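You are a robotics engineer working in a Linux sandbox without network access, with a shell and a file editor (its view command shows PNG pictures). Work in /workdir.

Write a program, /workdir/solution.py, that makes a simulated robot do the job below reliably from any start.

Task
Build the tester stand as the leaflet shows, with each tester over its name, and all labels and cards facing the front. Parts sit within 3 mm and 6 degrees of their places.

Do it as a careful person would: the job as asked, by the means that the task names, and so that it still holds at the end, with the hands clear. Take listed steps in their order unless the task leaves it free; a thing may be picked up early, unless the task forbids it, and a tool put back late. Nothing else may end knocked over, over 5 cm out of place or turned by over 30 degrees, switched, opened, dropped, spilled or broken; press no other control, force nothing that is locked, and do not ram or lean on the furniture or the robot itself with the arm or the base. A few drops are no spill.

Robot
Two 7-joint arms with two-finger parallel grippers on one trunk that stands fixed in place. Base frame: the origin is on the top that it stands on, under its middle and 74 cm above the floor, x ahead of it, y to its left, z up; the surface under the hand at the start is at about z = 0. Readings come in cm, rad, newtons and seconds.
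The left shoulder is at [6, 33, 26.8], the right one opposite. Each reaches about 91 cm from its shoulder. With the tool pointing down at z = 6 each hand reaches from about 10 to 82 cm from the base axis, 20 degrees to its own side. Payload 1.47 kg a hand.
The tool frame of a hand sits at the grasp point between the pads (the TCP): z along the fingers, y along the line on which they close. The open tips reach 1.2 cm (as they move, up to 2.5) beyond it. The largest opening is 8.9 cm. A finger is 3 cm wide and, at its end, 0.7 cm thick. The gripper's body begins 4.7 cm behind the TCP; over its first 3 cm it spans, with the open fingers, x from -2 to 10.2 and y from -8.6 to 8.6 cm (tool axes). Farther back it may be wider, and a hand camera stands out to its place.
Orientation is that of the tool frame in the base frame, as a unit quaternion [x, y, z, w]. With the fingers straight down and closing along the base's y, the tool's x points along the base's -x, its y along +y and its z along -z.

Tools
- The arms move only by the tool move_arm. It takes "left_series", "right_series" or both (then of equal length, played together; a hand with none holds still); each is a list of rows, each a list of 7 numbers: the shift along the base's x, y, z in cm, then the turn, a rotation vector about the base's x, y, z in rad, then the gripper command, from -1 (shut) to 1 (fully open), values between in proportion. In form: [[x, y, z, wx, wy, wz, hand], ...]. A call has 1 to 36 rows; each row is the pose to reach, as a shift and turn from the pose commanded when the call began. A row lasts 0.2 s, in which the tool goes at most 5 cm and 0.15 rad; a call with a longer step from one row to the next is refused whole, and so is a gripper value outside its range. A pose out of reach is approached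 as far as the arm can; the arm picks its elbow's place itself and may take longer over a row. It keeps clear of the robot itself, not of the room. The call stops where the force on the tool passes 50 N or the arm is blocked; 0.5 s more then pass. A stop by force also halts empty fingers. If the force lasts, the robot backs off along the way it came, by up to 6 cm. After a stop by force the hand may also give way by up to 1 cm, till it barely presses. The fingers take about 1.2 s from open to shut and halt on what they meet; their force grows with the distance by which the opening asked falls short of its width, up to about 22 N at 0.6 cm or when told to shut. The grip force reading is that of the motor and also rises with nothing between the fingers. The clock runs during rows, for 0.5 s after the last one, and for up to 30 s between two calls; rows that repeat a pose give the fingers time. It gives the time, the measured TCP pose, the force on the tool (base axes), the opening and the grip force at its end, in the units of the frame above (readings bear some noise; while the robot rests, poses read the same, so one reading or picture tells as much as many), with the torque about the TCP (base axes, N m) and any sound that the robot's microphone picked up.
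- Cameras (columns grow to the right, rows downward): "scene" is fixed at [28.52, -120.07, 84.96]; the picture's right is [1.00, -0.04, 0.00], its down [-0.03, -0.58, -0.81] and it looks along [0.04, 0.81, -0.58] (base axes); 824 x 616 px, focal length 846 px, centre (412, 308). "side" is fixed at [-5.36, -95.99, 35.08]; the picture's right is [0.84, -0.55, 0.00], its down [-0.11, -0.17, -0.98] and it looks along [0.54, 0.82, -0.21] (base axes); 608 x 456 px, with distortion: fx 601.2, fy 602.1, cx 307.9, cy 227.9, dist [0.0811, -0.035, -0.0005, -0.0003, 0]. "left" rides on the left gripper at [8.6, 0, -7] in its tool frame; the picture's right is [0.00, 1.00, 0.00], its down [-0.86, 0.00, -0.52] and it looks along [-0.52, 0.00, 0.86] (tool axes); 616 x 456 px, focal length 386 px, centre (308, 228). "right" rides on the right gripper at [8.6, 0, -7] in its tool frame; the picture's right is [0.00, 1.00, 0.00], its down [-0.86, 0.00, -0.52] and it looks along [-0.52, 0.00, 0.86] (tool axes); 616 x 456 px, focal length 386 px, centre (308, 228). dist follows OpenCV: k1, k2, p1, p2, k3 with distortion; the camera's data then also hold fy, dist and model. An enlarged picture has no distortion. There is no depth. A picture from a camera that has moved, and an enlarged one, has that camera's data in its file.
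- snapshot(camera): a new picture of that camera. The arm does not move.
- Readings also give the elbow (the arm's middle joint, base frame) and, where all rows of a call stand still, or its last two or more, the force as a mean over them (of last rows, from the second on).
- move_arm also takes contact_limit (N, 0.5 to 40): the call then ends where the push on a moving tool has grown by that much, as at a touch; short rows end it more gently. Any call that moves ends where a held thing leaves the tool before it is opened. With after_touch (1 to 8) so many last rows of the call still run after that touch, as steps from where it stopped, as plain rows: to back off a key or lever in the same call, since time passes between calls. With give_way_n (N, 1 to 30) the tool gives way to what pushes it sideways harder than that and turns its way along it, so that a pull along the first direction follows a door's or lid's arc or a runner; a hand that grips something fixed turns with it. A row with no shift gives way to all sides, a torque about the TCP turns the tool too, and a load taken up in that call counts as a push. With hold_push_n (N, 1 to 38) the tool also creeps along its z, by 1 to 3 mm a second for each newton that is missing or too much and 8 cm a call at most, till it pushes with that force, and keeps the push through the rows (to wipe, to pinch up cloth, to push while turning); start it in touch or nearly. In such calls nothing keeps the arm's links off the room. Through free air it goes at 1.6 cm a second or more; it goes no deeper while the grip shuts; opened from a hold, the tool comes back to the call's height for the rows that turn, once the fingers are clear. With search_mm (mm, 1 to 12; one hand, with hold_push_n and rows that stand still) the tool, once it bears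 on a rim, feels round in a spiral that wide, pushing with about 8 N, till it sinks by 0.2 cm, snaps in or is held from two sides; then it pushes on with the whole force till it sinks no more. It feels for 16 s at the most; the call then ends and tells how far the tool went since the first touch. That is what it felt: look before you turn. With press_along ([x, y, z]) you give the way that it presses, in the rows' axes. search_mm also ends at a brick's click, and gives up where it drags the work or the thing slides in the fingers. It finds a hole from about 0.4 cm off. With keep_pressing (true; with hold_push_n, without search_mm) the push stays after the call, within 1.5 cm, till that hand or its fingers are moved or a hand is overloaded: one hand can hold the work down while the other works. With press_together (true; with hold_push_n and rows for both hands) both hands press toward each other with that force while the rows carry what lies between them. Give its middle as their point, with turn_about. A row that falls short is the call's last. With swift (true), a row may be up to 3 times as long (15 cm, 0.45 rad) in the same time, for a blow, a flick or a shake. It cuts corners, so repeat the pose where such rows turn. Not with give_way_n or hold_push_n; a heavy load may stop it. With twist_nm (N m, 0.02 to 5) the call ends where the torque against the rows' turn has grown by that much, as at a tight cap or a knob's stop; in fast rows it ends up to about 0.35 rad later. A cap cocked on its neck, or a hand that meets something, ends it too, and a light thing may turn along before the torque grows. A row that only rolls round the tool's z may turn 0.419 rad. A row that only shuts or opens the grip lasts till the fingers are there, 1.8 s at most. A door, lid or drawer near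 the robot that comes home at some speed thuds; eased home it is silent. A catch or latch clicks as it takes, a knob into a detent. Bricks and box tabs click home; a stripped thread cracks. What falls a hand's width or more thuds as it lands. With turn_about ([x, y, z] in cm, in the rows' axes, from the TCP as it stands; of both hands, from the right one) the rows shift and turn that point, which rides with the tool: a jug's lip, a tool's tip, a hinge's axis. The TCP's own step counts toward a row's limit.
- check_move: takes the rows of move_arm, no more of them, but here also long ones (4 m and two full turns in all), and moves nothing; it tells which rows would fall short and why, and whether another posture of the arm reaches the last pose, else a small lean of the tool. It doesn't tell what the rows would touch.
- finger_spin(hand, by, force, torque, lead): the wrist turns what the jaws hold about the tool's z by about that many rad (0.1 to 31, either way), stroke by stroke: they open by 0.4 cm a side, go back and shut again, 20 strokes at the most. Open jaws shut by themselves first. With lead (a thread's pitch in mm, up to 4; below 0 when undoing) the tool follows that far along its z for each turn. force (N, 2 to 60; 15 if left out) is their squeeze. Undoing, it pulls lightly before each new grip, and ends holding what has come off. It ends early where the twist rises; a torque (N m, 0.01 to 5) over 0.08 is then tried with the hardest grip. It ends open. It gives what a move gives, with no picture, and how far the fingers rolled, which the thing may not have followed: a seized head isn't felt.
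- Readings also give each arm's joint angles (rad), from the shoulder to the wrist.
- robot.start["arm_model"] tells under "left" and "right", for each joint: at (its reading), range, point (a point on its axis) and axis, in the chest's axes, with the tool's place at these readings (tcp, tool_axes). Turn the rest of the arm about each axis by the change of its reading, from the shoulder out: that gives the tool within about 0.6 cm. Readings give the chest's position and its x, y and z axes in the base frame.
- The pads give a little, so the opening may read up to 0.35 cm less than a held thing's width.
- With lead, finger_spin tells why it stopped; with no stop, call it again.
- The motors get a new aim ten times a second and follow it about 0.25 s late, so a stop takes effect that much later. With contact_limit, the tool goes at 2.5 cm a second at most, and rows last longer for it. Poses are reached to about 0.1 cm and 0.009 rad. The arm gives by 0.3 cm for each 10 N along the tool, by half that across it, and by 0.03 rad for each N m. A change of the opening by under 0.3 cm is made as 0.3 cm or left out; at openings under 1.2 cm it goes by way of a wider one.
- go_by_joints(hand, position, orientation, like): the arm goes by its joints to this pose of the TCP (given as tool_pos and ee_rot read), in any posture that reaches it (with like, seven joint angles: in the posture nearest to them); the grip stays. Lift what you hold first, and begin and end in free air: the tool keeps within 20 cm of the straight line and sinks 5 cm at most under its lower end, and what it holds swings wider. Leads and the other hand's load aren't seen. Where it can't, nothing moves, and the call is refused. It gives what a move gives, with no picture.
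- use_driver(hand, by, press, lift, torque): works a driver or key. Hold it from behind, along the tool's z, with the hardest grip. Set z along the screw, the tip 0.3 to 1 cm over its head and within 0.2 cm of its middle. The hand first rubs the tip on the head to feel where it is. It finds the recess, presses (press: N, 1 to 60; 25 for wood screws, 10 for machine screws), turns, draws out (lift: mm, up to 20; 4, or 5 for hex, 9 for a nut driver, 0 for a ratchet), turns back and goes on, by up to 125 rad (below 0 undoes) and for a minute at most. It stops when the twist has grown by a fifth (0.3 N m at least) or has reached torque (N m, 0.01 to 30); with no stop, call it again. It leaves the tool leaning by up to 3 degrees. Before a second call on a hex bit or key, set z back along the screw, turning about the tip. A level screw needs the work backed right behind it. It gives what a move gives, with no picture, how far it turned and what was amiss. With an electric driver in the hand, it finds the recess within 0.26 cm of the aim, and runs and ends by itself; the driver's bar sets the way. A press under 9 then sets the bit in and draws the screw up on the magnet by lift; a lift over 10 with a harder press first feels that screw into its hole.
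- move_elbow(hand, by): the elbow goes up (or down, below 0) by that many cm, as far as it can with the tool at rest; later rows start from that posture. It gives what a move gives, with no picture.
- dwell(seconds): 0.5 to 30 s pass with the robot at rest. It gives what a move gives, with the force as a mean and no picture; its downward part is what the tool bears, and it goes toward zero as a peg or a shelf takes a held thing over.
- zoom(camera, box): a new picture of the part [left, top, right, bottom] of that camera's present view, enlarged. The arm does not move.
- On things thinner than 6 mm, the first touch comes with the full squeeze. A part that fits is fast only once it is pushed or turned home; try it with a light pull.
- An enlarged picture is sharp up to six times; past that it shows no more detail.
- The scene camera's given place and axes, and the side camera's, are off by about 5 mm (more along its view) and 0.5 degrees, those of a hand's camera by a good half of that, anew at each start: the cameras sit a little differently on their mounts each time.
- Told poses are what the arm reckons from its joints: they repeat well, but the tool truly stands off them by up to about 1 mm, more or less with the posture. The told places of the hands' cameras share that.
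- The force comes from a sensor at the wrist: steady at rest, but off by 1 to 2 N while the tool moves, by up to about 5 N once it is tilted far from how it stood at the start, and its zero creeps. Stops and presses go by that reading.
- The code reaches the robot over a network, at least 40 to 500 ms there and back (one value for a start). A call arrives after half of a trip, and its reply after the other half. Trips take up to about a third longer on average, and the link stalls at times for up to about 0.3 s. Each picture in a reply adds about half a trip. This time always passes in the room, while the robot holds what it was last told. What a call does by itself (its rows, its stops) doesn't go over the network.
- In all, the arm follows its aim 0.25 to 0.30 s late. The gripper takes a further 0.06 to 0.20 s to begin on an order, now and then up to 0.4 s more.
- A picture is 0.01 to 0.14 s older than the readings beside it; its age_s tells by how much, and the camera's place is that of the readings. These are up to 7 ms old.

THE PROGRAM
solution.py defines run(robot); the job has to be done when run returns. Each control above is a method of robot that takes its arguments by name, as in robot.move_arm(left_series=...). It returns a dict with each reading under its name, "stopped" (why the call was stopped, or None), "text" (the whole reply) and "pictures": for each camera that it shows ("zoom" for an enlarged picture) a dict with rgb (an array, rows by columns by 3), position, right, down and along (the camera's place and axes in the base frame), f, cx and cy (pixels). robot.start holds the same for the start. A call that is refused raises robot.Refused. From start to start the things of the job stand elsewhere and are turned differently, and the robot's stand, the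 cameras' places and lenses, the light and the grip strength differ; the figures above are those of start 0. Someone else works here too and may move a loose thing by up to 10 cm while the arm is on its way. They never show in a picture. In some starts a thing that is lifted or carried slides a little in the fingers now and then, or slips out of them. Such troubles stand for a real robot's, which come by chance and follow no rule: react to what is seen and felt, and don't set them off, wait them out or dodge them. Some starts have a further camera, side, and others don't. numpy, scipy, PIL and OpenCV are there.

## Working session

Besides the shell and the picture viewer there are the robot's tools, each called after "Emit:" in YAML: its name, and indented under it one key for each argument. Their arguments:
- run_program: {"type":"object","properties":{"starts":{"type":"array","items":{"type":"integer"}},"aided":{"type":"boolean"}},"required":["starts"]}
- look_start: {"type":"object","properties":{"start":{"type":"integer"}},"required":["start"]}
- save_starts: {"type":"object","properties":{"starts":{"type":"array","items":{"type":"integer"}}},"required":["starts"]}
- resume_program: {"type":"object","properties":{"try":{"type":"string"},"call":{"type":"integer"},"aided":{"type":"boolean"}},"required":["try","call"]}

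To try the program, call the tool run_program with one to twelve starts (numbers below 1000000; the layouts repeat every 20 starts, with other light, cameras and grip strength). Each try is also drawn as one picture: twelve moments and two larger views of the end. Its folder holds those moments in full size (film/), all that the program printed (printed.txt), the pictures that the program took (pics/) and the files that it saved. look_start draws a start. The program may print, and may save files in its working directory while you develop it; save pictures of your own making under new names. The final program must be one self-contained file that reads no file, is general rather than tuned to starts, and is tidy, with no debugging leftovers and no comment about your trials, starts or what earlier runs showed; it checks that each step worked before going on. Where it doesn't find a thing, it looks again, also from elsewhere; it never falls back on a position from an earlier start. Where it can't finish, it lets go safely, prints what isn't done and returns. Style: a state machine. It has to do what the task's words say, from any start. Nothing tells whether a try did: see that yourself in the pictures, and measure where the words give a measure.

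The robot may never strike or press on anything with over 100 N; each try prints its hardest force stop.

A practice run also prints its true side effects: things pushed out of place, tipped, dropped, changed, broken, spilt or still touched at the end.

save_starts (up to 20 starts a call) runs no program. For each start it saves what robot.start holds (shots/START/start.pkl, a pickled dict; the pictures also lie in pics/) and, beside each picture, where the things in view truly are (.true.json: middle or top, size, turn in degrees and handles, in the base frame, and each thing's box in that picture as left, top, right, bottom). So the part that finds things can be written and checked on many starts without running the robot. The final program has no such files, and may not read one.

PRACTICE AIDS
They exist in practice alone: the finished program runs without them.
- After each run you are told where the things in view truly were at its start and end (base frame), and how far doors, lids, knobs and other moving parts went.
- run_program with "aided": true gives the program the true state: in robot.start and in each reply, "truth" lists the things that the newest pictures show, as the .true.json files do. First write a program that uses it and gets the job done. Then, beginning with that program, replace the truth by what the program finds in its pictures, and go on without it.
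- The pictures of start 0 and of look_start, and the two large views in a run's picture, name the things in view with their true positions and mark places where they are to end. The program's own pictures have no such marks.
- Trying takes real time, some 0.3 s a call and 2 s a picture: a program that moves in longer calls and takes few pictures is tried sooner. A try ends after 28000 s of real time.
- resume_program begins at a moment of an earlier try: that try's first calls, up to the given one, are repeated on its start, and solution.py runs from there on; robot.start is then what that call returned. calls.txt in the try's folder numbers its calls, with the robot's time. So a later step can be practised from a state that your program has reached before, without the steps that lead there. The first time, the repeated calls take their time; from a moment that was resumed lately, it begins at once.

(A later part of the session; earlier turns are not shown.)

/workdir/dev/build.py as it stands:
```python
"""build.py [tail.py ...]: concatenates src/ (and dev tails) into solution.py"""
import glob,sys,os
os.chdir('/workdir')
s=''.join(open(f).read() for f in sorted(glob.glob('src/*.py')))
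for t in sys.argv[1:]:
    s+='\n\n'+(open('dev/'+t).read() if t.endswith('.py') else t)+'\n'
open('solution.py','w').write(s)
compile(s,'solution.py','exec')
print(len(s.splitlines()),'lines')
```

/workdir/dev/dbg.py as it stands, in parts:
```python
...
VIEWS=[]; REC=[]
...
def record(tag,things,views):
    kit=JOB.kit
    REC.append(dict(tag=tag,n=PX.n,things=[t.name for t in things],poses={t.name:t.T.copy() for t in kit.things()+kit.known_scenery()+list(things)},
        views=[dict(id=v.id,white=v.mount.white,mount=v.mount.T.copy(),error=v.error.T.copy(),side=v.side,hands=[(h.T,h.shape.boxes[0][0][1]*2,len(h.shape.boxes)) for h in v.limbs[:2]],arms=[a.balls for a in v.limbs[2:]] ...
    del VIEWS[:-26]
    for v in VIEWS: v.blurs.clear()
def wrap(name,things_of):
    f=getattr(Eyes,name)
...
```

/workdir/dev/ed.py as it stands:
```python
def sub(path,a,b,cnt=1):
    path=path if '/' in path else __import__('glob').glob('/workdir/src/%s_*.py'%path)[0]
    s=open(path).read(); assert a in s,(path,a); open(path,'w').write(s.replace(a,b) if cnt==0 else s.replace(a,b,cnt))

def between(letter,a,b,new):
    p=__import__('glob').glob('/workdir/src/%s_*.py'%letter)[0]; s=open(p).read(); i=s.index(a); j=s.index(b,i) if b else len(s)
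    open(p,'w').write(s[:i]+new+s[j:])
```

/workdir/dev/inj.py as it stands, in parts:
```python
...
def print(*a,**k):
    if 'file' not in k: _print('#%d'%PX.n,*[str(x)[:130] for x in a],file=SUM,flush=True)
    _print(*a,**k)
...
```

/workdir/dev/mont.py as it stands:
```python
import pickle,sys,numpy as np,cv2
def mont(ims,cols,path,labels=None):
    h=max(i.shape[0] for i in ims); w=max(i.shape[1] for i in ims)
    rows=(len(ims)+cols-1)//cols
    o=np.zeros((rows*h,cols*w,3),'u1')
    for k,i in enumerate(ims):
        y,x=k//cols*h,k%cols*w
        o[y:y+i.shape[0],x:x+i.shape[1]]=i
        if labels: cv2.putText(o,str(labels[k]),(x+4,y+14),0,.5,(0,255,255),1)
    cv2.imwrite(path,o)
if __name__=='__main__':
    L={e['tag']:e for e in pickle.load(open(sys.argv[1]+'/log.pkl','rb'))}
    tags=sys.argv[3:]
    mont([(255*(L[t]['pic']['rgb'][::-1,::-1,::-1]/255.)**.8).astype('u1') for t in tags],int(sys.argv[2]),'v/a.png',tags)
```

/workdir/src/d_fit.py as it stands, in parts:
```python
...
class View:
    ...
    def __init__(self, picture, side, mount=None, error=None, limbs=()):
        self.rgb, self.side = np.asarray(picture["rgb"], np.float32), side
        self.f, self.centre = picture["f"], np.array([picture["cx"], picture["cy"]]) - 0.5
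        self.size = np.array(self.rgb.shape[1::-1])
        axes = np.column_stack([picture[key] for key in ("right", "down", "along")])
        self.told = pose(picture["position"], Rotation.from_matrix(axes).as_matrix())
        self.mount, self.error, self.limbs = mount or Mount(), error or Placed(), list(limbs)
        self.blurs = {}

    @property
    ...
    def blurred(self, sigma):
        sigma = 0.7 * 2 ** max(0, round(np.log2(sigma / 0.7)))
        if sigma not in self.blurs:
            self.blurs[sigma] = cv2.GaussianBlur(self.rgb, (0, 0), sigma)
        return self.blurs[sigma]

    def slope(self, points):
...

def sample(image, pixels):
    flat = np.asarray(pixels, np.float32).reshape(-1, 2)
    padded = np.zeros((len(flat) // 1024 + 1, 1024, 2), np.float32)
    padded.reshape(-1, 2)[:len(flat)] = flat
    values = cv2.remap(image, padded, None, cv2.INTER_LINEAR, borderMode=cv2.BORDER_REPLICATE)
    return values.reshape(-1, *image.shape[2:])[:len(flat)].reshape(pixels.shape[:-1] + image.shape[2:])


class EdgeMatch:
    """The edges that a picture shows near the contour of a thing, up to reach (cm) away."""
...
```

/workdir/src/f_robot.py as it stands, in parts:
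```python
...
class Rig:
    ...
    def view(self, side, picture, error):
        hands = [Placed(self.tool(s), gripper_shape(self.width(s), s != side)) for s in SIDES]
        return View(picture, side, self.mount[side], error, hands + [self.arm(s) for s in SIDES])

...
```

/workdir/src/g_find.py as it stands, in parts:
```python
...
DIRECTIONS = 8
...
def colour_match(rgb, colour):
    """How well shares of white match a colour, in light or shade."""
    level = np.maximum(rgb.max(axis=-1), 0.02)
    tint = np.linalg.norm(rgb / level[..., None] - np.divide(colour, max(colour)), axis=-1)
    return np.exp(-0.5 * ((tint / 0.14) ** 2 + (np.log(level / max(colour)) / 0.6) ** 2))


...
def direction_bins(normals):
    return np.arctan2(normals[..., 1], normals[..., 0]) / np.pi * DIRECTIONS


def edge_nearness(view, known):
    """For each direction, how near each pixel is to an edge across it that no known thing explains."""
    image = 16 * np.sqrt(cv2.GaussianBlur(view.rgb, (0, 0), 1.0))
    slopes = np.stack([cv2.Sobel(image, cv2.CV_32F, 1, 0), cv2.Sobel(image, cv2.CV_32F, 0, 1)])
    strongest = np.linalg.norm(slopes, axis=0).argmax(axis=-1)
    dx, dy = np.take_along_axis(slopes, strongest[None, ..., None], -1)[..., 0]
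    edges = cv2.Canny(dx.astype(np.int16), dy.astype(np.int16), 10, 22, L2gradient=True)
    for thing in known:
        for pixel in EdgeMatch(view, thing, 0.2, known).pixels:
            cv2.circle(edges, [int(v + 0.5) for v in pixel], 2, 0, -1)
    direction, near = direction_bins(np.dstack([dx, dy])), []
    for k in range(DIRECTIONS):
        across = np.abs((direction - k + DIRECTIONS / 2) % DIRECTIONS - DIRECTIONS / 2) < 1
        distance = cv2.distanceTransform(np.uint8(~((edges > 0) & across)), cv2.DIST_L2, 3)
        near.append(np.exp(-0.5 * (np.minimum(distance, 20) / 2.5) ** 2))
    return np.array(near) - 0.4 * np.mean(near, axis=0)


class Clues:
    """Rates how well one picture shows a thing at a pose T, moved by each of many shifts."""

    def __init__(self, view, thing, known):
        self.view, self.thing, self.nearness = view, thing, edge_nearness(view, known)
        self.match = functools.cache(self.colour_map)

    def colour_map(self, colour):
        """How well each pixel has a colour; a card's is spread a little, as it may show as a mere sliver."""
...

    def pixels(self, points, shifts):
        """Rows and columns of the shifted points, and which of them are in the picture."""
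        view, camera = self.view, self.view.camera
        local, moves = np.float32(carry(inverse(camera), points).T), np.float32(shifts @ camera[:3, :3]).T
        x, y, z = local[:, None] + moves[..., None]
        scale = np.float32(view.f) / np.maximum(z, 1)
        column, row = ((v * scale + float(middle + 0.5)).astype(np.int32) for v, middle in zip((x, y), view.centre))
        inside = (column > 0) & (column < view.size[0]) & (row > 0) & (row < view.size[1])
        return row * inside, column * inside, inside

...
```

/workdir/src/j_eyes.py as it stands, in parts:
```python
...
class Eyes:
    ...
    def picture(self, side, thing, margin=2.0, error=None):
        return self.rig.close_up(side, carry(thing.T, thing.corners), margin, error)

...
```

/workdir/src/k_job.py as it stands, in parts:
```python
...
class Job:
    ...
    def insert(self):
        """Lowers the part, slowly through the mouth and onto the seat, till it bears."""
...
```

```bash
cd /workdir; dmesg 2>&1 | grep -iE "oom|killed" | tail -8 | cut -c1-220; cat dev/t13.py; cat dev/lib.py | head -70; grep -h "search.*cpu" runs/041_start134/log.txt runs/042_start140/log.txt | awk '{print $3,$4,$NF}' | tr '\n' ';'
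```

```text
"""t13.py run:call ...: the candidates of a search, offline"""
from lib import *
ims=[];lab=[]
for a in sys.argv[1:]:
    run,n=a.split(':'); run='/workdir/runs/'+run; R=pickle.load(open(run+'/rec.pkl','rb'))
    r=[r for r in R if r['n']==int(n) and r['tag']=='search'][-1]
    kit=rec_kit(r); part=[p for p in kit.parts if p.name==r['things'][0]][0]; part.known=False
    views=[load_view(run,v,False) for v in r['views']]; tr=(views[-1].truth.get(part.name) or [{}])[0]
    print(a,'truth',tr.get('centre'),tr.get('yaw'),tr.get('tilt'))
    eyes=Eyes(None,kit,None); others=kit.things(part); top=(0,None)
    for name,tries in (('sock',kit.sockets(part)),('up',guesses(views,part,kit,r['near'],False)),('fall',guesses(views,part,kit,r['near'],True))):
        t0=time.time()
        for i,part.T in enumerate(itertools.islice(tries,5)):
            g=part.middle(); s=eyes.best_rest(part,views,lambda:support(views,part,others,least=.45)); c=has_colours(views,part,others)
            print('  ',name,g.round(1),'->',part.middle().round(2),'y%.0f t%.0f'%(heading(part.T),tilt(part.T)),'s %.2f'%s,c,[round(float(support([v],part,others,least=.45)),2) for v in views])
            if c and s>top[0]: top=s,[draw(v,[part],others) for v in views]
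        print('   %.0fs'%(time.time()-t0))
    if top[1]: ims+=top[1]; lab+=[a]*len(top[1])
mont(ims,3,'/workdir/v/a.png',lab)
import glob,sys,os,pickle,time,json
exec(compile(''.join(open(f).read() for f in sorted(glob.glob('/workdir/src/*.py'))),'all','exec'))
sys.path.insert(0,'/workdir/dev')
from mont import mont
np.set_printoptions(precision=2,suppress=True,linewidth=170)
def show(T): return '%s yaw %.1f tilt %.1f'%(np.round(T[:3,3],2),heading(T),tilt(T))
class Fake:
    class Refused(Exception): pass
    def __init__(s,n): s.start=pickle.load(open(f'/workdir/shots/{n}/start.pkl','rb'))
    def check_move(s,**k): return {'text':''}
NAMES={'stand':'tester stand','night lotion':'night lotion tester','foot talc':'foot talc tester','hand lotion':'hand lotion tester'}
def truth_kit(n):
    T={}
    for f in glob.glob(f'/workdir/shots/{n}/pics/*.true.json'):
        for t in json.load(open(f))['things']: T[t['name'],tuple(t['centre'])]=t
    kit=Kit()
    posts=sorted((t for t in T.values() if t['name']=='grooved post'),key=lambda t:t['centre'][1])
    for th in (kit.stand,kit.card_board,kit.tester_board,*kit.parts):
        c=[t for t in T.values() if t['name']==NAMES.get(th.name,th.name)]
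        if th in kit.posts: c=posts[kit.posts.index(th):][:1]
        if not c or c[0].get('yaw') is None: continue
        t=c[0]; th.T=pose((*t['centre'][:2],t['foot_top_z'][0]))@spin(EZ,t['yaw']); th.known=True
    return kit
@functools.lru_cache(None)
def pic_map(run):
    calls=[int(l.split()[0]) for l in open(run+'/calls.txt') if l.split()[-1] in('zoom','snapshot')]
    files=sorted((os.path.basename(f)[:-4] for f in glob.glob(run+'/pics/*.png') if not os.path.basename(f).startswith('000')),key=lambda f:int(f.split('_')[0]))
    assert len(calls)==len(files),(len(calls),len(files))
    return dict(zip(calls,files))
def load_pic(run,id):
    id=pic_map(run)[int(id.split('_')[0])]
    j=json.load(open(f'{run}/pics/{id}.json')); j['rgb']=cv2.imread(f'{run}/pics/{id}.png')[:,:,::-1]; return j
def load_view(run,v,with_error=True):
    hands=[Placed(T,gripper_shape(w,n==len(gripper_boxes(3.0)))) for T,w,n in v['hands']]
    for b in v.get('arms',()): a=Arm(b[:2]); a.balls=b; hands.append(a)
    m=Mount(); m.T=v['mount'].copy(); m.white=v.get('white'); o=View(load_pic(run,v['id']),v.get('side'),m,Placed(v['error'].copy()) if with_error else None,hands); o.id=v['id']; o.truth=v['truth']; return o
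def rec_kit(r):
    kit=Kit()
    for t in (kit.stand,kit.card_board,kit.tester_board,*kit.parts,*kit.scenery):
        if t.name in r['poses']: t.T=r['poses'][t.name].copy(); t.known=True
    return kit
def draw(view,things,others=(),flip=True):
    im=np.ascontiguousarray((255*(view.rgb[:,:,::-1]/255.)**.8).astype('u1'))
    for t in things:
        m=EdgeMatch(view,t,.15,list(things)+list(others))
        if not len(m.local): continue
        close=(m.belief*(np.abs(m.found)<np.maximum(.05*m.scale,1)[:,None])).max(1)
        for p,c in zip(m.pixels,close): cv2.circle(im,(int(p[0]*8),int(p[1]*8)),8,(0,255,0) if c>.4 else (0,0,255),-1,cv2.LINE_AA,3)
    return im[::-1,::-1].copy() if flip else im
def snapshots(run):
    """full snapshots of a run with the last poses known in it"""
    R=pickle.load(open(run+'/rec.pkl','rb')); seen=set(); out=[]
    for r in R:
        for v in r['views']:
            if v['id'] not in seen and 'zoom' not in v['id']: seen.add(v['id']); out.append((r,v))
    return R,out
def whites(run,R):
    kit=rec_kit(R[-1]); W={}
    for side,r in zip(SIDES,[r for r in R if r['tag']=='calibrate']):
        P=carry(kit.stand.T,[(x,y,2.4) for x in(-7,-4,4,7) for y in(-3,3)])
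        W[side]=np.median(np.vstack([sample(w.rgb,w.project(P)[0]) for w in (load_view(run,v) for v in r['views'])]),0)
    return W
def true_scenery(kit,n):
    T={}
    for f in glob.glob('/workdir/shots/%d/pics/*.true.json'%n):
        for t in json.load(open(f))['things']: T[t['name']]=t
    def P(n): t=T[n]; return pose((*t['centre'][:2],0))@spin(EZ,t['yaw'])
    for th,tr in zip(kit.scenery,(P('linen basket')@shift(0,-11.2),P('tester stand leaflet')@shift(0,-9.65))): th.T=tr; th.known=True
def desc(p):
    g=p.grasp.tool; t=p.start@g
stand -> 2;card board 1;right post 1;left post 1;header card 0;price ticket 0;tester board 7;plinth -> 1;night lotion 2;foot talc 3;hand lotion 2;stand -> 2;card board 11;right post 2;left post 1;header card 3;price ticket 33;tester board 46;plinth -> 2;night lotion 2;foot talc 4;hand lotion 2;
```

```bash
cd /workdir; python3 - <<'E'
import sys; sys.path.insert(0,'/workdir/dev')
from ed import *
sub('d','np.asarray(picture["rgb"], np.float32), side','np.asarray(picture["rgb"], np.uint8), side')
sub('d','''        self.blurs = {}
''','')
sub('d','''        sigma = 0.7 * 2 ** max(0, round(np.log2(sigma / 0.7)))
        if sigma not in self.blurs:
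            self.blurs[sigma] = cv2.GaussianBlur(self.rgb, (0, 0), sigma)
        return self.blurs[sigma]
''','''        return blur(self, 0.7 * 2 ** max(0, round(np.log2(sigma / 0.7))))
''')
sub('d','''def sample(image, pixels):''','''@functools.lru_cache(maxsize=12)
def blur(view, sigma):
    return cv2.GaussianBlur(np.float32(view.rgb), (0, 0), sigma)


def sample(image, pixels):''')
between('g','def edge_nearness(view, known):','class Clues:','''def steepest_slopes(view):
    """The slopes along the columns and rows of a picture, at each pixel in the channel that changes most."""
    image = 16 * np.sqrt(blur(view, 1.0))
    dx, dy = cv2.Sobel(image, cv2.CV_32F, 1, 0), cv2.Sobel(image, cv2.CV_32F, 0, 1)
    steepest = np.hypot(dx, dy).argmax(axis=-1)[..., None]
    return (np.take_along_axis(slope, steepest, -1)[..., 0] for slope in (dx, dy))


def edge_nearness(view, known):
    """For each direction, how near each pixel is to an edge across it that no known thing explains."""
    dx, dy = steepest_slopes(view)
    edges = cv2.Canny(dx.astype(np.int16), dy.astype(np.int16), 10, 22, L2gradient=True)
    for thing in known:
        for pixel in EdgeMatch(view, thing, 0.2, known).pixels:
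            cv2.circle(edges, [int(v + 0.5) for v in pixel], 2, 0, -1)
    direction, near = direction_bins(np.dstack([dx, dy])), np.empty((DIRECTIONS, *edges.shape), np.float32)
    for k in range(DIRECTIONS):
        across = np.abs((direction - k + DIRECTIONS / 2) % DIRECTIONS - DIRECTIONS / 2) < 1
        distance = cv2.distanceTransform(np.uint8(~((edges > 0) & across)), cv2.DIST_L2, 3)
        near[k] = np.exp(-0.5 * (np.minimum(distance, 20) / 2.5) ** 2)
    near -= 0.4 * near.mean(axis=0)
    return near


''')
between('g','        self.match = functools.cache','    def pixels(self','''        self.matches = {}

    def match(self, colour):
        """How well each pixel has a colour; a card's is spread a little, as it may show as a mere sliver."""
        if colour not in self.matches:
            sigma, spread = (0.7, 5) if self.thing.is_card else (1.4, 1)
            match = colour_match(self.view.blurred(sigma) / np.float32(self.view.mount.white), colour)
            self.matches[colour] = cv2.dilate(match, np.ones((spread, spread)))
        return self.matches[colour]

''')
sub('g','rgb / level[..., None] - np.divide(colour, max(colour))','rgb / level[..., None] - np.float32(colour) / max(colour)')
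sub('/workdir/dev/dbg.py','''    for v in VIEWS: v.blurs.clear()
''','')
E
grep -n "\.rgb" src/*.py | cut -c1-160; cd dev; python3 mem.py
```

```text
src/d_fit.py:29:        self.rgb, self.side = np.asarray(picture["rgb"], np.uint8), side
src/d_fit.py:31:        self.size = np.array(self.rgb.shape[1::-1])
src/d_fit.py:65:    return cv2.GaussianBlur(np.float32(view.rgb), (0, 0), sigma)
src/j_eyes.py:200:        mount.white = np.median(np.vstack([sample(view.rgb, view.project(plain)[0]) for view in views]), axis=0)
bare (11.052, 7.872, 11.084)
imports (81.74, 42.784, 81.612)
rec (83.776, 42.784, 83.66)
kit (85.656, 43.18, 85.592)
stand 3 cpu 1.7 wall 1.7 peak 53 (110.724, 49.636, 148.888)
card board 3 cpu 1.0 wall 1.0 peak 76 (186.896, 50.34, 186.74)
right post 3 cpu 0.8 wall 0.8 peak 63 (175.308, 50.404, 192.72)
left post 3 cpu 0.9 wall 0.8 peak 63 (189.152, 50.404, 192.72)
header card 3 cpu 2.6 wall 2.6 peak 64 (167.404, 50.404, 192.72)
price ticket 3 cpu 1.7 wall 1.7 peak 68 (167.412, 50.404, 192.72)
tester board 3 cpu 1.0 wall 1.0 peak 76 (169.928, 50.404, 192.72)
plinth 3 cpu 0.7 wall 0.7 peak 76 (165.616, 50.468, 192.72)
night lotion 3 cpu 1.0 wall 1.0 peak 82 (200.716, 50.468, 200.516)
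foot talc 3 cpu 1.8 wall 1.8 peak 86 (210.192, 50.468, 209.996)
hand lotion 3 cpu 1.3 wall 1.2 peak 87 (210.2, 50.468, 209.996)
```

```bash
cd /workdir; python3 -c "
import pickle,glob; s=pickle.load(open(sorted(glob.glob('shots/*/start.pkl'))[0],'rb')); print(s['pictures']['left']['rgb'].dtype)"; python3 dev/build.py dbg.py
```

```text
uint8
2697 lines
```

Emit:
run_program:
  starts: [161,162,163,164,167,170,152,153,154,155,156,157]

```text
start 161: the program ran to its end; ended at 1061 s after 759 calls; force stops 0; side effects: none; picture: runs/043_start161/film.png
truly, at the start (base frame, cm): tester stand middle [22.7, -5.2, 1.2], turned -97.0 degrees; plinth middle [18.9, -27.2, 2.2], turned 5.0 degrees; night lotion tester middle [31.3, -33.3, 5.9], turned -90.0 degrees; hand lotion tester middle [22.5, -35.3, 5.4], turned 165.0 degrees; foot talc tester middle [33.3, -26.7, 4.8], turned 39.0 degrees; grooved post middle [25.0, 28.4, 5.8], turned -86.0 degrees; grooved post middle [25.9, 15.4, 5.8], turned -86.0 degrees; header card middle [32.1, 22.3, 9.3], turned -86.0 degrees; price ticket middle [20.1, 21.5, 2.7], turned -86.0 degrees; tester stand leaflet middle [51.7, -41.4, 13.3], turned -92.0 degrees; tester board middle [26.5, -28.5, 0.3], turned -90.0 degrees; baby t-shirt middle [49.1, -2.0, 3.8], its own corners (two of the hem, then the upper outer ends) [[44.3, -5.6, 0.6], [47.6, -4.2, 0.6], [57.3, -7.1, 1.1], [45.5, 7.2, 0.5]], the middle of its top edge [57.2, 2.5, 1.1], 24% lying open; linen basket middle [48.5, -1.0, 3.5], turned -90.0 degrees; card board middle [25.9, 21.9, 1.9], turned -86.0 degrees
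truly, at the end (base frame, cm): tester stand middle [22.7, -5.2, 1.2], turned -97.0 degrees; plinth middle [22.5, -5.2, 3.2], turned 83.0 degrees; night lotion tester middle [22.6, -5.2, 8.6], turned -95.0 degrees; hand lotion tester middle [23.3, 1.9, 5.7], turned -96.0 degrees; foot talc tester middle [21.6, -12.4, 5.1], turned -96.0 degrees; grooved post middle [28.0, 3.4, 5.4], turned -97.0 degrees; grooved post middle [25.8, -14.8, 5.4], turned -97.0 degrees; header card middle [26.9, -5.7, 10.9], turned -97.0 degrees; price ticket middle [18.4, -4.7, 3.1], turned -97.0 degrees; pump head middle [26.0, -77.0, 18.9], turned -90.0 degrees; tester stand leaflet middle [51.7, -41.4, 13.3], turned -92.0 degrees; screw collar middle [26.0, -75.0, 13.5], turned -90.0 degrees; lotion pump middle [26.0, -75.0, 12.0], turned -90.0 degrees; bulk lotion bottle middle [26.0, -75.0, 6.9], turned -90.0 degrees; tester board middle [26.5, -28.5, 0.3], turned -90.0 degrees
The tester stand is built.

start 162: the program ran to its end; ended at 1017 s after 747 calls; force stops 0; side effects: none; picture: runs/043_start162/film.png
truly, at the start (base frame, cm): tester stand middle [33.0, 6.6, 1.2], turned -95.0 degrees; plinth middle [23.9, -11.8, 2.2], turned -4.0 degrees; night lotion tester middle [34.5, -22.8, 5.9], turned -79.0 degrees; hand lotion tester middle [25.1, -24.5, 5.4], turned -79.0 degrees; foot talc tester middle [32.8, -13.6, 4.8], turned -79.0 degrees; grooved post middle [29.9, 39.2, 5.8], turned -87.0 degrees; grooved post middle [30.6, 26.2, 5.8], turned -87.0 degrees; header card middle [36.9, 33.0, 9.3], turned -87.0 degrees; price ticket middle [25.0, 32.4, 2.7], turned -87.0 degrees; tester stand leaflet middle [51.6, -33.2, 13.3], turned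 -92.0 degrees; tester board middle [28.9, -18.9, 0.3], turned -79.0 degrees; baby t-shirt middle [54.1, 8.0, 3.8], its own corners (two of the hem, then the upper outer ends) [[49.3, 4.4, 0.6], [52.6, 5.8, 0.6], [62.3, 2.9, 1.1], [50.5, 17.2, 0.5]], the middle of its top edge [62.2, 12.5, 1.1], 24% lying open; card board middle [30.8, 32.7, 1.9], turned -87.0 degrees; linen basket middle [53.5, 9.0, 3.5], turned -90.0 degrees
truly, at the end (base frame, cm): tester stand middle [33.0, 6.6, 1.2], turned -95.0 degrees; plinth middle [32.8, 6.7, 3.2], turned 85.0 degrees; night lotion tester middle [32.9, 6.7, 8.6], turned -97.0 degrees; hand lotion tester middle [33.5, 13.9, 5.7], turned -95.0 degrees; foot talc tester middle [32.2, -0.5, 5.1], turned -96.0 degrees; grooved post middle [38.0, 15.3, 5.4], turned -96.0 degrees; grooved post middle [36.3, -2.9, 5.4], turned -95.0 degrees; header card middle [37.1, 6.2, 10.9], turned -95.0 degrees; price ticket middle [28.6, 7.0, 3.1], turned -95.0 degrees; pump head middle [31.0, -67.0, 18.9], turned -90.0 degrees; screw collar middle [31.0, -65.0, 13.5], turned -90.0 degrees; lotion pump middle [31.0, -65.0, 12.0], turned -90.0 degrees; bulk lotion bottle middle [31.0, -65.0, 6.9], turned -90.0 degrees; tester stand leaflet middle [51.6, -33.2, 13.3], turned -92.0 degrees; card board middle [30.8, 32.7, 1.9], turned -87.0 degrees
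The tester stand is built.

start 163: the program ran to its end; ended at 1185 s after 865 calls; force stops 0; side effects: none; picture: runs/043_start163/film.png
truly, at the start (base frame, cm): tester stand middle [25.7, 0.7, 1.2], turned -93.0 degrees; plinth middle [22.9, -18.3, 2.2], turned -95.0 degrees; night lotion tester middle [31.7, -26.7, 5.9], turned -90.0 degrees; hand lotion tester middle [22.1, -26.8, 5.4], turned -90.0 degrees; foot talc tester middle [33.7, -15.7, 4.8], turned 146.0 degrees; grooved post middle [26.1, 35.0, 5.8], turned -96.0 degrees; grooved post middle [24.6, 22.1, 5.8], turned -96.0 degrees; header card middle [32.0, 27.8, 9.3], turned -96.0 degrees; price ticket middle [20.1, 29.1, 2.7], turned -96.0 degrees; card board middle [25.8, 28.5, 1.9], turned -96.0 degrees; baby t-shirt middle [49.1, 3.0, 3.8], its own corners (two of the hem, then the upper outer ends) [[44.3, -0.6, 0.6], [47.6, 0.8, 0.6], [57.3, -2.1, 1.1], [45.5, 12.2, 0.5]], the middle of its top edge [57.2, 7.5, 1.1], 24% lying open; tester stand leaflet middle [53.0, -38.6, 13.3], turned -99.0 degrees; linen basket middle [48.5, 4.0, 3.5], turned -90.0 degrees; tester board middle [26.9, -21.9, 0.3], turned -90.0 degrees
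truly, at the end (base frame, cm): tester stand middle [25.7, 0.7, 1.2], turned -93.0 degrees; plinth middle [25.6, 0.7, 3.2], turned 87.0 degrees; night lotion tester middle [25.6, 0.7, 8.6], turned -95.0 degrees; hand lotion tester middle [26.0, 7.9, 5.7], turned -93.0 degrees; foot talc tester middle [25.1, -6.6, 5.1], turned -95.0 degrees; grooved post middle [30.5, 9.6, 5.4], turned -93.0 degrees; grooved post middle [29.4, -8.7, 5.4], turned -96.0 degrees; header card middle [29.9, 0.4, 10.9], turned -93.0 degrees; price ticket middle [21.3, 0.9, 3.1], turned -93.0 degrees; pump head middle [26.0, -72.0, 18.9], turned -90.0 degrees; screw collar middle [26.0, -70.0, 13.5], turned -90.0 degrees; lotion pump middle [26.0, -70.0, 12.0], turned -90.0 degrees; tester stand leaflet middle [53.0, -38.6, 13.3], turned -99.0 degrees; bulk lotion bottle middle [26.0, -70.0, 6.9], turned -90.0 degrees; card board middle [25.8, 28.5, 1.9], turned -97.0 degrees
Trouble: the way with the night lotion is barred.
The tester stand is built.

start 164: the program ran to its end; ended at 1019 s after 742 calls; force stops 0; side effects: none; picture: runs/043_start164/film.png
truly, at the start (base frame, cm): tester stand middle [22.6, -2.9, 1.2], turned -78.0 degrees; plinth middle [17.1, -22.3, 2.2], turned 140.0 degrees; night lotion tester middle [29.4, -31.7, 5.9], turned -94.0 degrees; hand lotion tester middle [19.8, -31.1, 5.4], turned -94.0 degrees; foot talc tester middle [30.0, -22.4, 4.8], turned -94.0 degrees; grooved post middle [26.2, 29.5, 5.8], turned -90.0 degrees; grooved post middle [26.2, 16.5, 5.8], turned -90.0 degrees; header card middle [32.9, 23.0, 9.3], turned -90.0 degrees; price ticket middle [20.9, 23.0, 2.7], turned -90.0 degrees; tester stand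 leaflet middle [47.9, -39.7, 13.3], turned -97.0 degrees; baby t-shirt middle [49.1, -2.0, 3.8], its own corners (two of the hem, then the upper outer ends) [[44.3, -5.6, 0.6], [47.6, -4.2, 0.6], [57.3, -7.1, 1.1], [45.5, 7.2, 0.5]], the middle of its top edge [57.2, 2.5, 1.1], 24% lying open; tester board middle [24.9, -26.6, 0.3], turned -94.0 degrees; linen basket middle [48.5, -1.0, 3.5], turned -90.0 degrees; card board middle [26.7, 23.0, 1.9], turned -90.0 degrees
truly, at the end (base frame, cm): tester stand middle [22.6, -2.9, 1.2], turned -78.0 degrees; plinth middle [22.5, -2.9, 3.2], turned -78.0 degrees; night lotion tester middle [22.5, -2.9, 8.6], turned -80.0 degrees; hand lotion tester middle [21.0, 4.1, 5.7], turned -78.0 degrees; foot talc tester middle [24.0, -10.0, 5.1], turned -79.0 degrees; grooved post middle [24.9, 6.9, 5.4], turned -78.0 degrees; grooved post middle [28.7, -11.0, 5.4], turned -78.0 degrees; header card middle [26.8, -2.1, 10.9], turned -78.0 degrees; price ticket middle [18.3, -3.7, 3.1], turned -79.0 degrees; tester stand leaflet middle [47.9, -39.7, 13.3], turned -97.0 degrees; pump head middle [26.0, -77.0, 18.9], turned -90.0 degrees; screw collar middle [26.0, -75.0, 13.5], turned -90.0 degrees; lotion pump middle [26.0, -75.0, 12.0], turned -90.0 degrees; bulk lotion bottle middle [26.0, -75.0, 6.9], turned -90.0 degrees
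The tester stand is built.

start 167: the program ran to its end; ended at 1366 s after 809 calls; force stops 0; side effects: none; picture: runs/043_start167/film.png
truly, at the start (base frame, cm): tester stand middle [26.1, 2.7, 1.2], turned -79.0 degrees; plinth middle [17.6, -17.7, 2.2], turned -178.0 degrees; night lotion tester middle [27.8, -29.3, 5.9], turned -2.0 degrees; hand lotion tester middle [19.4, -26.6, 5.4], turned -98.0 degrees; foot talc tester middle [30.3, -18.7, 4.8], turned -98.0 degrees; grooved post middle [26.0, 33.0, 5.8], turned -90.0 degrees; grooved post middle [26.0, 20.0, 5.8], turned -90.0 degrees; header card middle [32.7, 26.5, 9.3], turned -90.0 degrees; price ticket middle [20.7, 26.5, 2.7], turned -90.0 degrees; tester stand leaflet middle [54.2, -37.7, 13.3], turned -79.0 degrees; card board middle [26.5, 26.5, 1.9], turned -90.0 degrees; baby t-shirt middle [49.1, 3.0, 3.8], its own corners (two of the hem, then the upper outer ends) [[44.3, -0.6, 0.6], [47.6, 0.8, 0.6], [57.3, -2.1, 1.1], [45.5, 12.2, 0.5]], the middle of its top edge [57.2, 7.5, 1.1], 24% lying open; tester board middle [24.9, -22.5, 0.3], turned -98.0 degrees; linen basket middle [48.5, 4.0, 3.5], turned -90.0 degrees
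truly, at the end (base frame, cm): tester stand middle [26.1, 2.7, 1.2], turned -79.0 degrees; plinth middle [25.9, 2.6, 3.2], turned -79.0 degrees; night lotion tester middle [25.9, 2.6, 8.6], turned -79.0 degrees; hand lotion tester middle [24.6, 9.7, 5.7], turned -80.0 degrees; foot talc tester middle [27.2, -4.5, 5.1], turned -81.0 degrees; grooved post middle [28.5, 12.4, 5.4], turned -79.0 degrees; grooved post middle [31.9, -5.6, 5.4], turned -79.0 degrees; header card middle [30.2, 3.3, 10.9], turned -79.0 degrees; price ticket middle [21.8, 1.8, 3.1], turned -80.0 degrees; pump head middle [26.0, -72.0, 18.9], turned -90.0 degrees; screw collar middle [26.0, -70.0, 13.5], turned -90.0 degrees; lotion pump middle [26.0, -70.0, 12.0], turned -90.0 degrees; tester stand leaflet middle [54.2, -37.7, 13.3], turned -79.0 degrees; bulk lotion bottle middle [26.0, -70.0, 6.9], turned -90.0 degrees; card board middle [26.5, 26.5, 1.9], turned -90.0 degrees
The tester stand is built.

start 170: the program ran to its end; ended at 1346 s after 730 calls; force stops 0; side effects: none; picture: runs/043_start170/film.png
truly, at the start (base frame, cm): tester stand middle [27.1, -8.1, 1.2], turned -93.0 degrees; plinth middle [23.2, -30.4, 2.2], turned -179.0 degrees; night lotion tester middle [35.6, -38.9, 5.9], turned -166.0 degrees; hand lotion tester middle [26.7, -38.3, 5.4], turned -90.0 degrees; foot talc tester middle [34.3, -28.3, 4.8], turned -7.0 degrees; grooved post middle [30.4, 26.2, 5.8], turned -89.0 degrees; grooved post middle [30.7, 13.2, 5.8], turned -89.0 degrees; header card middle [37.2, 19.8, 9.3], turned -89.0 degrees; price ticket middle [25.2, 19.5, 2.7], turned -89.0 degrees; tester stand leaflet middle [58.1, -44.8, 13.3], turned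 -86.0 degrees; baby t-shirt middle [54.1, -7.0, 3.8], its own corners (two of the hem, then the upper outer ends) [[49.3, -10.6, 0.6], [52.6, -9.2, 0.6], [62.3, -12.1, 1.1], [50.5, 2.2, 0.5]], the middle of its top edge [62.2, -2.5, 1.1], 24% lying open; tester board middle [31.5, -33.5, 0.3], turned -90.0 degrees; linen basket middle [53.5, -6.0, 3.5], turned -90.0 degrees; card board middle [31.0, 19.7, 1.9], turned -89.0 degrees
truly, at the end (base frame, cm): tester stand middle [27.1, -8.1, 1.2], turned -93.0 degrees; plinth middle [26.9, -8.1, 3.2], turned -93.0 degrees; night lotion tester middle [26.9, -8.0, 8.6], turned -93.0 degrees; hand lotion tester middle [27.3, -0.9, 5.7], turned -92.0 degrees; foot talc tester middle [26.5, -15.4, 5.1], turned -93.0 degrees; grooved post middle [31.8, 0.7, 5.4], turned -93.0 degrees; grooved post middle [30.8, -17.5, 5.4], turned -93.0 degrees; header card middle [31.3, -8.5, 10.9], turned -93.0 degrees; price ticket middle [22.7, -7.9, 3.1], turned -94.0 degrees; pump head middle [31.0, -82.0, 18.9], turned -90.0 degrees; tester stand leaflet middle [58.1, -44.8, 13.3], turned -86.0 degrees; screw collar middle [31.0, -80.0, 13.5], turned -90.0 degrees; lotion pump middle [31.0, -80.0, 12.0], turned -90.0 degrees; tester board middle [31.5, -33.5, 0.3], turned -90.0 degrees
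The tester stand is built.

start 152: the program ran to its end; ended at 1279 s after 902 calls; force stops 0; side effects: none; picture: runs/043_start152/film.png
truly, at the start (base frame, cm): tester stand middle [31.7, -2.9, 1.2], turned -89.0 degrees; plinth middle [29.1, -22.8, 2.2], turned 5.0 degrees; night lotion tester middle [33.9, -30.0, 5.9], turned -22.0 degrees; hand lotion tester middle [25.6, -31.0, 5.4], turned -97.0 degrees; foot talc tester middle [36.2, -22.9, 4.8], turned -97.0 degrees; grooved post middle [31.0, 28.0, 5.8], turned -90.0 degrees; grooved post middle [31.0, 15.0, 5.8], turned -90.0 degrees; header card middle [37.7, 21.5, 9.3], turned -90.0 degrees; price ticket middle [25.7, 21.5, 2.7], turned -90.0 degrees; card board middle [31.5, 21.5, 1.9], turned -90.0 degrees; tester board middle [30.9, -26.8, 0.3], turned -97.0 degrees; tester stand leaflet middle [56.0, -41.1, 13.3], turned -80.0 degrees; baby t-shirt middle [54.1, -2.0, 3.8], its own corners (two of the hem, then the upper outer ends) [[49.3, -5.6, 0.6], [52.6, -4.2, 0.6], [62.3, -7.1, 1.1], [50.5, 7.2, 0.5]], the middle of its top edge [62.2, 2.5, 1.1], 24% lying open; linen basket middle [53.5, -1.0, 3.5], turned -90.0 degrees
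truly, at the end (base frame, cm): tester stand middle [31.7, -2.9, 1.2], turned -89.0 degrees; plinth middle [31.5, -2.9, 3.2], turned -89.0 degrees; night lotion tester middle [31.6, -2.9, 8.6], turned -87.0 degrees; hand lotion tester middle [31.3, 4.3, 5.7], turned -89.0 degrees; foot talc tester middle [31.6, -10.0, 5.1], turned -88.0 degrees; grooved post middle [35.7, 6.4, 5.4], turned -89.0 degrees; grooved post middle [36.1, -11.9, 5.4], turned -88.0 degrees; header card middle [35.8, -2.8, 10.9], turned -89.0 degrees; price ticket middle [27.3, -3.0, 3.1], turned -88.0 degrees; pump head middle [31.0, -77.0, 18.9], turned -90.0 degrees; screw collar middle [31.0, -75.0, 13.5], turned -90.0 degrees; lotion pump middle [31.0, -75.0, 12.0], turned -90.0 degrees; tester stand leaflet middle [56.0, -41.1, 13.3], turned -80.0 degrees; bulk lotion bottle middle [31.0, -75.0, 6.9], turned -90.0 degrees
Trouble: the left hand was stopped on its way: stopped in row 16 (left hand): the held thing left the tool; the commanded pose is now the measured one.
Trouble: the price ticket does not come to rest over its seat.
The tester stand is built.

start 153: the program ran to its end; ended at 1134 s after 775 calls; force stops 0; side effects: none; picture: runs/043_start153/film.png
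truly, at the start (base frame, cm): tester stand middle [26.5, 2.4, 1.2], turned -92.0 degrees; plinth middle [17.4, -15.1, 2.1], turned 154.0 degrees; night lotion tester middle [30.2, -28.2, 5.9], turned -96.0 degrees; hand lotion tester middle [23.7, -29.0, 5.4], turned -101.0 degrees; foot talc tester middle [32.1, -20.1, 4.8], turned -142.0 degrees; grooved post middle [26.1, 33.3, 5.8], turned -91.0 degrees; grooved post middle [25.8, 20.3, 5.8], turned -91.0 degrees; header card middle [32.6, 26.7, 9.3], turned -91.0 degrees; price ticket middle [20.6, 27.0, 2.7], turned -91.0 degrees; card board middle [26.4, 26.8, 1.9], turned -91.0 degrees; tester stand leaflet middle [49.7, -39.8, 13.3], turned -91.0 degrees; baby t-shirt middle [49.1, 3.0, 3.8], its own corners (two of the hem, then the upper outer ends) [[44.3, -0.6, 0.6], [47.6, 0.8, 0.6], [57.3, -2.1, 1.1], [45.5, 12.2, 0.5]], the middle of its top edge [57.2, 7.5, 1.1], 24% lying open; linen basket middle [48.5, 4.0, 3.5], turned -90.0 degrees; tester board middle [25.9, -22.9, 0.3], turned -96.0 degrees
truly, at the end (base frame, cm): tester stand middle [26.5, 2.4, 1.2], turned -92.0 degrees; plinth middle [26.2, 2.5, 3.2], turned -92.0 degrees; night lotion tester middle [26.3, 2.5, 8.6], turned -93.0 degrees; hand lotion tester middle [26.5, 9.6, 5.7], turned -91.0 degrees; foot talc tester middle [26.0, -4.8, 5.1], turned -92.0 degrees; grooved post middle [30.9, 11.4, 5.4], turned 88.0 degrees; grooved post middle [30.4, -6.9, 5.4], turned -93.0 degrees; header card middle [30.7, 2.2, 10.9], turned -92.0 degrees; price ticket middle [22.1, 2.6, 3.1], turned -92.0 degrees; pump head middle [26.0, -72.0, 18.9], turned -90.0 degrees; screw collar middle [26.0, -70.0, 13.5], turned -90.0 degrees;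 lotion pump middle [26.0, -70.0, 12.0], turned -90.0 degrees; tester stand leaflet middle [49.7, -39.8, 13.3], turned -91.0 degrees; bulk lotion bottle middle [26.0, -70.0, 6.9], turned -90.0 degrees; card board middle [26.4, 26.8, 1.9], turned -91.0 degrees
The tester stand is built.

start 154: the program ran to its end; ended at 1065 s after 756 calls; force stops 0; side effects: none; picture: runs/043_start154/film.png
truly, at the start (base frame, cm): tester stand middle [24.0, 0.1, 1.2], turned -100.0 degrees; plinth middle [18.6, -18.5, 2.2], turned -124.0 degrees; night lotion tester middle [31.5, -28.2, 5.9], turned -79.0 degrees; hand lotion tester middle [25.6, -31.2, 5.4], turned -136.0 degrees; foot talc tester middle [29.8, -19.1, 4.8], turned -79.0 degrees; grooved post middle [26.1, 32.7, 5.8], turned -96.0 degrees; grooved post middle [24.9, 19.7, 5.8], turned -96.0 degrees; header card middle [32.1, 25.5, 9.3], turned -96.0 degrees; price ticket middle [20.2, 26.7, 2.7], turned -96.0 degrees; baby t-shirt middle [49.1, 3.0, 3.8], its own corners (two of the hem, then the upper outer ends) [[44.3, -0.6, 0.6], [47.6, 0.8, 0.6], [57.3, -2.1, 1.1], [45.5, 12.2, 0.5]], the middle of its top edge [57.2, 7.5, 1.1], 24% lying open; linen basket middle [48.5, 4.0, 3.5], turned -90.0 degrees; card board middle [26.0, 26.1, 1.9], turned -96.0 degrees; tester board middle [25.9, -24.4, 0.3], turned -79.0 degrees; tester stand leaflet middle [51.7, -35.8, 13.3], turned -80.0 degrees
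truly, at the end (base frame, cm): tester stand middle [24.0, 0.1, 1.2], turned -100.0 degrees; plinth middle [23.8, 0.2, 3.2], turned 80.0 degrees; night lotion tester middle [23.8, 0.3, 8.6], turned -100.0 degrees; hand lotion tester middle [25.0, 7.2, 5.7], turned -100.0 degrees; foot talc tester middle [22.6, -6.9, 5.1], turned -100.0 degrees; grooved post middle [29.6, 8.4, 5.4], turned -100.0 degrees; grooved post middle [26.6, -9.6, 5.4], turned -100.0 degrees; header card middle [28.1, -0.7, 10.9], turned -100.0 degrees; price ticket middle [19.7, 0.8, 3.1], turned -100.0 degrees; pump head middle [26.0, -72.0, 18.9], turned -90.0 degrees; screw collar middle [26.0, -70.0, 13.5], turned -90.0 degrees; lotion pump middle [26.0, -70.0, 12.0], turned -90.0 degrees; tester stand leaflet middle [51.7, -35.8, 13.3], turned -80.0 degrees; bulk lotion bottle middle [26.0, -70.0, 6.9], turned -90.0 degrees
The tester stand is built.

start 155: the program ran to its end; ended at 1058 s after 703 calls; force stops 0; side effects: none; picture: runs/043_start155/film.png
truly, at the start (base frame, cm): tester stand middle [27.1, -9.4, 1.2], turned -86.0 degrees; plinth middle [17.1, -27.3, 2.1], turned 135.0 degrees; night lotion tester middle [30.6, -36.2, 5.9], turned -33.0 degrees; hand lotion tester middle [24.1, -38.4, 5.4], turned 135.0 degrees; foot talc tester middle [31.4, -29.3, 4.8], turned -89.0 degrees; grooved post middle [25.2, 25.2, 5.8], turned -90.0 degrees; grooved post middle [25.2, 12.2, 5.8], turned -90.0 degrees; header card middle [31.9, 18.7, 9.3], turned -90.0 degrees; price ticket middle [19.9, 18.7, 2.7], turned -90.0 degrees; baby t-shirt middle [49.1, -7.0, 3.8], its own corners (two of the hem, then the upper outer ends) [[44.3, -10.6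, 0.6], [47.6, -9.2, 0.6], [57.3, -12.1, 1.1], [45.5, 2.2, 0.5]], the middle of its top edge [57.2, -2.5, 1.1], 24% lying open; linen basket middle [48.5, -6.0, 3.5], turned -90.0 degrees; tester stand leaflet middle [50.8, -45.2, 13.3], turned -99.0 degrees; tester board middle [26.7, -33.9, 0.3], turned -89.0 degrees; card board middle [25.7, 18.7, 1.9], turned -90.0 degrees
truly, at the end (base frame, cm): tester stand middle [27.1, -9.4, 1.2], turned -86.0 degrees; plinth middle [26.9, -9.4, 3.2], turned -86.0 degrees; night lotion tester middle [26.9, -9.4, 8.6], turned -84.0 degrees; hand lotion tester middle [26.5, -2.2, 5.7], turned -85.0 degrees; foot talc tester middle [27.5, -16.6, 5.1], turned -87.0 degrees; grooved post middle [30.7, 0.1, 5.4], turned -86.0 degrees; grooved post middle [32.0, -18.2, 5.4], turned -85.0 degrees; header card middle [31.3, -9.1, 10.9], turned -86.0 degrees; price ticket middle [22.7, -9.7, 3.1], turned -86.0 degrees; tester stand leaflet middle [50.8, -45.2, 13.3], turned -99.0 degrees; pump head middle [26.0, -82.0, 18.9], turned -90.0 degrees; screw collar middle [26.0, -80.0, 13.5], turned -90.0 degrees; lotion pump middle [26.0, -80.0, 12.0], turned -90.0 degrees; tester board middle [26.7, -33.9, 0.3], turned -89.0 degrees
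The tester stand is built.

start 156: the program ran to its end; ended at 2637 s after 1699 calls; force stops 0; side effects: none; picture: runs/043_start156/film.png
truly, at the start (base frame, cm): tester stand middle [28.5, 5.4, 1.2], turned -79.0 degrees; plinth middle [22.6, -17.0, 2.2], turned 15.0 degrees; night lotion tester middle [36.3, -23.3, 5.9], turned -90.0 degrees; hand lotion tester middle [28.6, -24.5, 5.4], turned 79.0 degrees; foot talc tester middle [34.4, -15.3, 4.8], turned 45.0 degrees; grooved post middle [31.0, 38.0, 5.8], turned -90.0 degrees; grooved post middle [31.0, 25.0, 5.8], turned -90.0 degrees; header card middle [37.7, 31.5, 9.3], turned -90.0 degrees; price ticket middle [25.7, 31.5, 2.7], turned -90.0 degrees; card board middle [31.5, 31.5, 1.9], turned -90.0 degrees; tester board middle [31.5, -18.5, 0.3], turned -90.0 degrees; baby t-shirt middle [54.1, 8.0, 3.8], its own corners (two of the hem, then the upper outer ends) [[49.3, 4.4, 0.6], [52.6, 5.8, 0.6], [62.3, 2.9, 1.1], [50.5, 17.2, 0.5]], the middle of its top edge [62.2, 12.5, 1.1], 24% lying open; linen basket middle [53.5, 9.0, 3.5], turned -90.0 degrees; tester stand leaflet middle [56.5, -31.6, 13.3], turned -102.0 degrees
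truly, at the end (base frame, cm): tester stand middle [28.5, 5.4, 1.2], turned -79.0 degrees; plinth middle [28.2, 5.4, 3.2], turned 101.0 degrees; night lotion tester middle [28.3, 5.4, 8.6], turned -79.0 degrees; hand lotion tester middle [26.8, 12.5, 5.7], turned -77.0 degrees; foot talc tester middle [29.7, -1.7, 5.1], turned -78.0 degrees; grooved post middle [30.8, 15.2, 5.4], turned -79.0 degrees; grooved post middle [34.4, -2.8, 5.4], turned -78.0 degrees; header card middle [32.6, 6.2, 10.9], turned -79.0 degrees; price ticket middle [22.8, 31.6, 0.7], turned -90.0 degrees; pump head middle [31.0, -67.0, 18.9], turned -90.0 degrees; screw collar middle [31.0, -65.0, 13.5], turned -90.0 degrees; lotion pump middle [31.0, -65.0, 12.0], turned -90.0 degrees; bulk lotion bottle middle [31.0, -65.0, 6.9], turned -90.0 degrees; tester stand leaflet middle [56.5, -31.6, 13.3], turned -102.0 degrees; card board middle [31.5, 31.5, 1.9], turned -90.0 degrees
Trouble: the right hand was stopped on its way: stopped in row 5 (right hand): the held thing left the tool; the commanded pose is now the measured one.
Trouble: the price ticket is not to be seen.
Trouble: the price ticket is not to be seen.
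Trouble: the price ticket is not to be seen.
Trouble: the price ticket is not to be seen.
Trouble: the price ticket is not to be seen.
Trouble: the price ticket is not to be seen.
Trouble: the price ticket is not to be seen.
Not done: price ticket.

start 157: the program ran to its end; ended at 1094 s after 766 calls; force stops 0; side effects: none; picture: runs/043_start157/film.png
truly, at the start (base frame, cm): tester stand middle [22.6, 1.6, 1.2], turned -84.0 degrees; plinth middle [20.6, -16.3, 2.2], turned -116.0 degrees; night lotion tester middle [28.0, -29.2, 5.9], turned -121.0 degrees; hand lotion tester middle [19.9, -28.2, 5.4], turned -89.0 degrees; foot talc tester middle [27.9, -17.6, 4.8], turned 77.0 degrees; grooved post middle [26.2, 32.4, 5.8], turned -91.0 degrees; grooved post middle [26.0, 19.4, 5.8], turned -91.0 degrees; header card middle [32.8, 25.8, 9.3], turned -91.0 degrees; price ticket middle [20.8, 26.0, 2.7], turned -91.0 degrees; tester stand leaflet middle [53.6, -36.8, 13.3], turned -78.0 degrees; baby t-shirt middle [49.1, 3.0, 3.8], its own corners (two of the hem, then the upper outer ends) [[44.3, -0.6, 0.6], [47.6, 0.8, 0.6], [57.3, -2.1, 1.1], [45.5, 12.2, 0.5]], the middle of its top edge [57.2, 7.5, 1.1], 24% lying open; card board middle [26.6, 25.9, 1.9], turned -91.0 degrees; linen basket middle [48.5, 4.0, 3.5], turned -90.0 degrees; tester board middle [24.6, -23.4, 0.3], turned -89.0 degrees
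truly, at the end (base frame, cm): tester stand middle [22.6, 1.6, 1.2], turned -84.0 degrees; plinth middle [22.4, 1.6, 3.2], turned 96.0 degrees; night lotion tester middle [22.4, 1.6, 8.6], turned -85.0 degrees; hand lotion tester middle [21.6, 8.8, 5.7], turned -85.0 degrees; foot talc tester middle [23.1, -5.6, 5.1], turned -84.0 degrees; grooved post middle [25.7, 11.2, 5.4], turned -83.0 degrees; grooved post middle [27.7, -7.0, 5.4], turned -84.0 degrees; header card middle [26.7, 2.0, 10.9], turned -84.0 degrees; price ticket middle [18.3, 1.1, 3.1], turned -83.0 degrees; pump head middle [26.0, -72.0, 18.9], turned -90.0 degrees; screw collar middle [26.0, -70.0, 13.5], turned -90.0 degrees; lotion pump middle [26.0, -70.0, 12.0], turned -90.0 degrees; tester stand leaflet middle [53.6, -36.8, 13.3], turned -78.0 degrees; bulk lotion bottle middle [26.0, -70.0, 6.9], turned -90.0 degrees
The tester stand is built.
```

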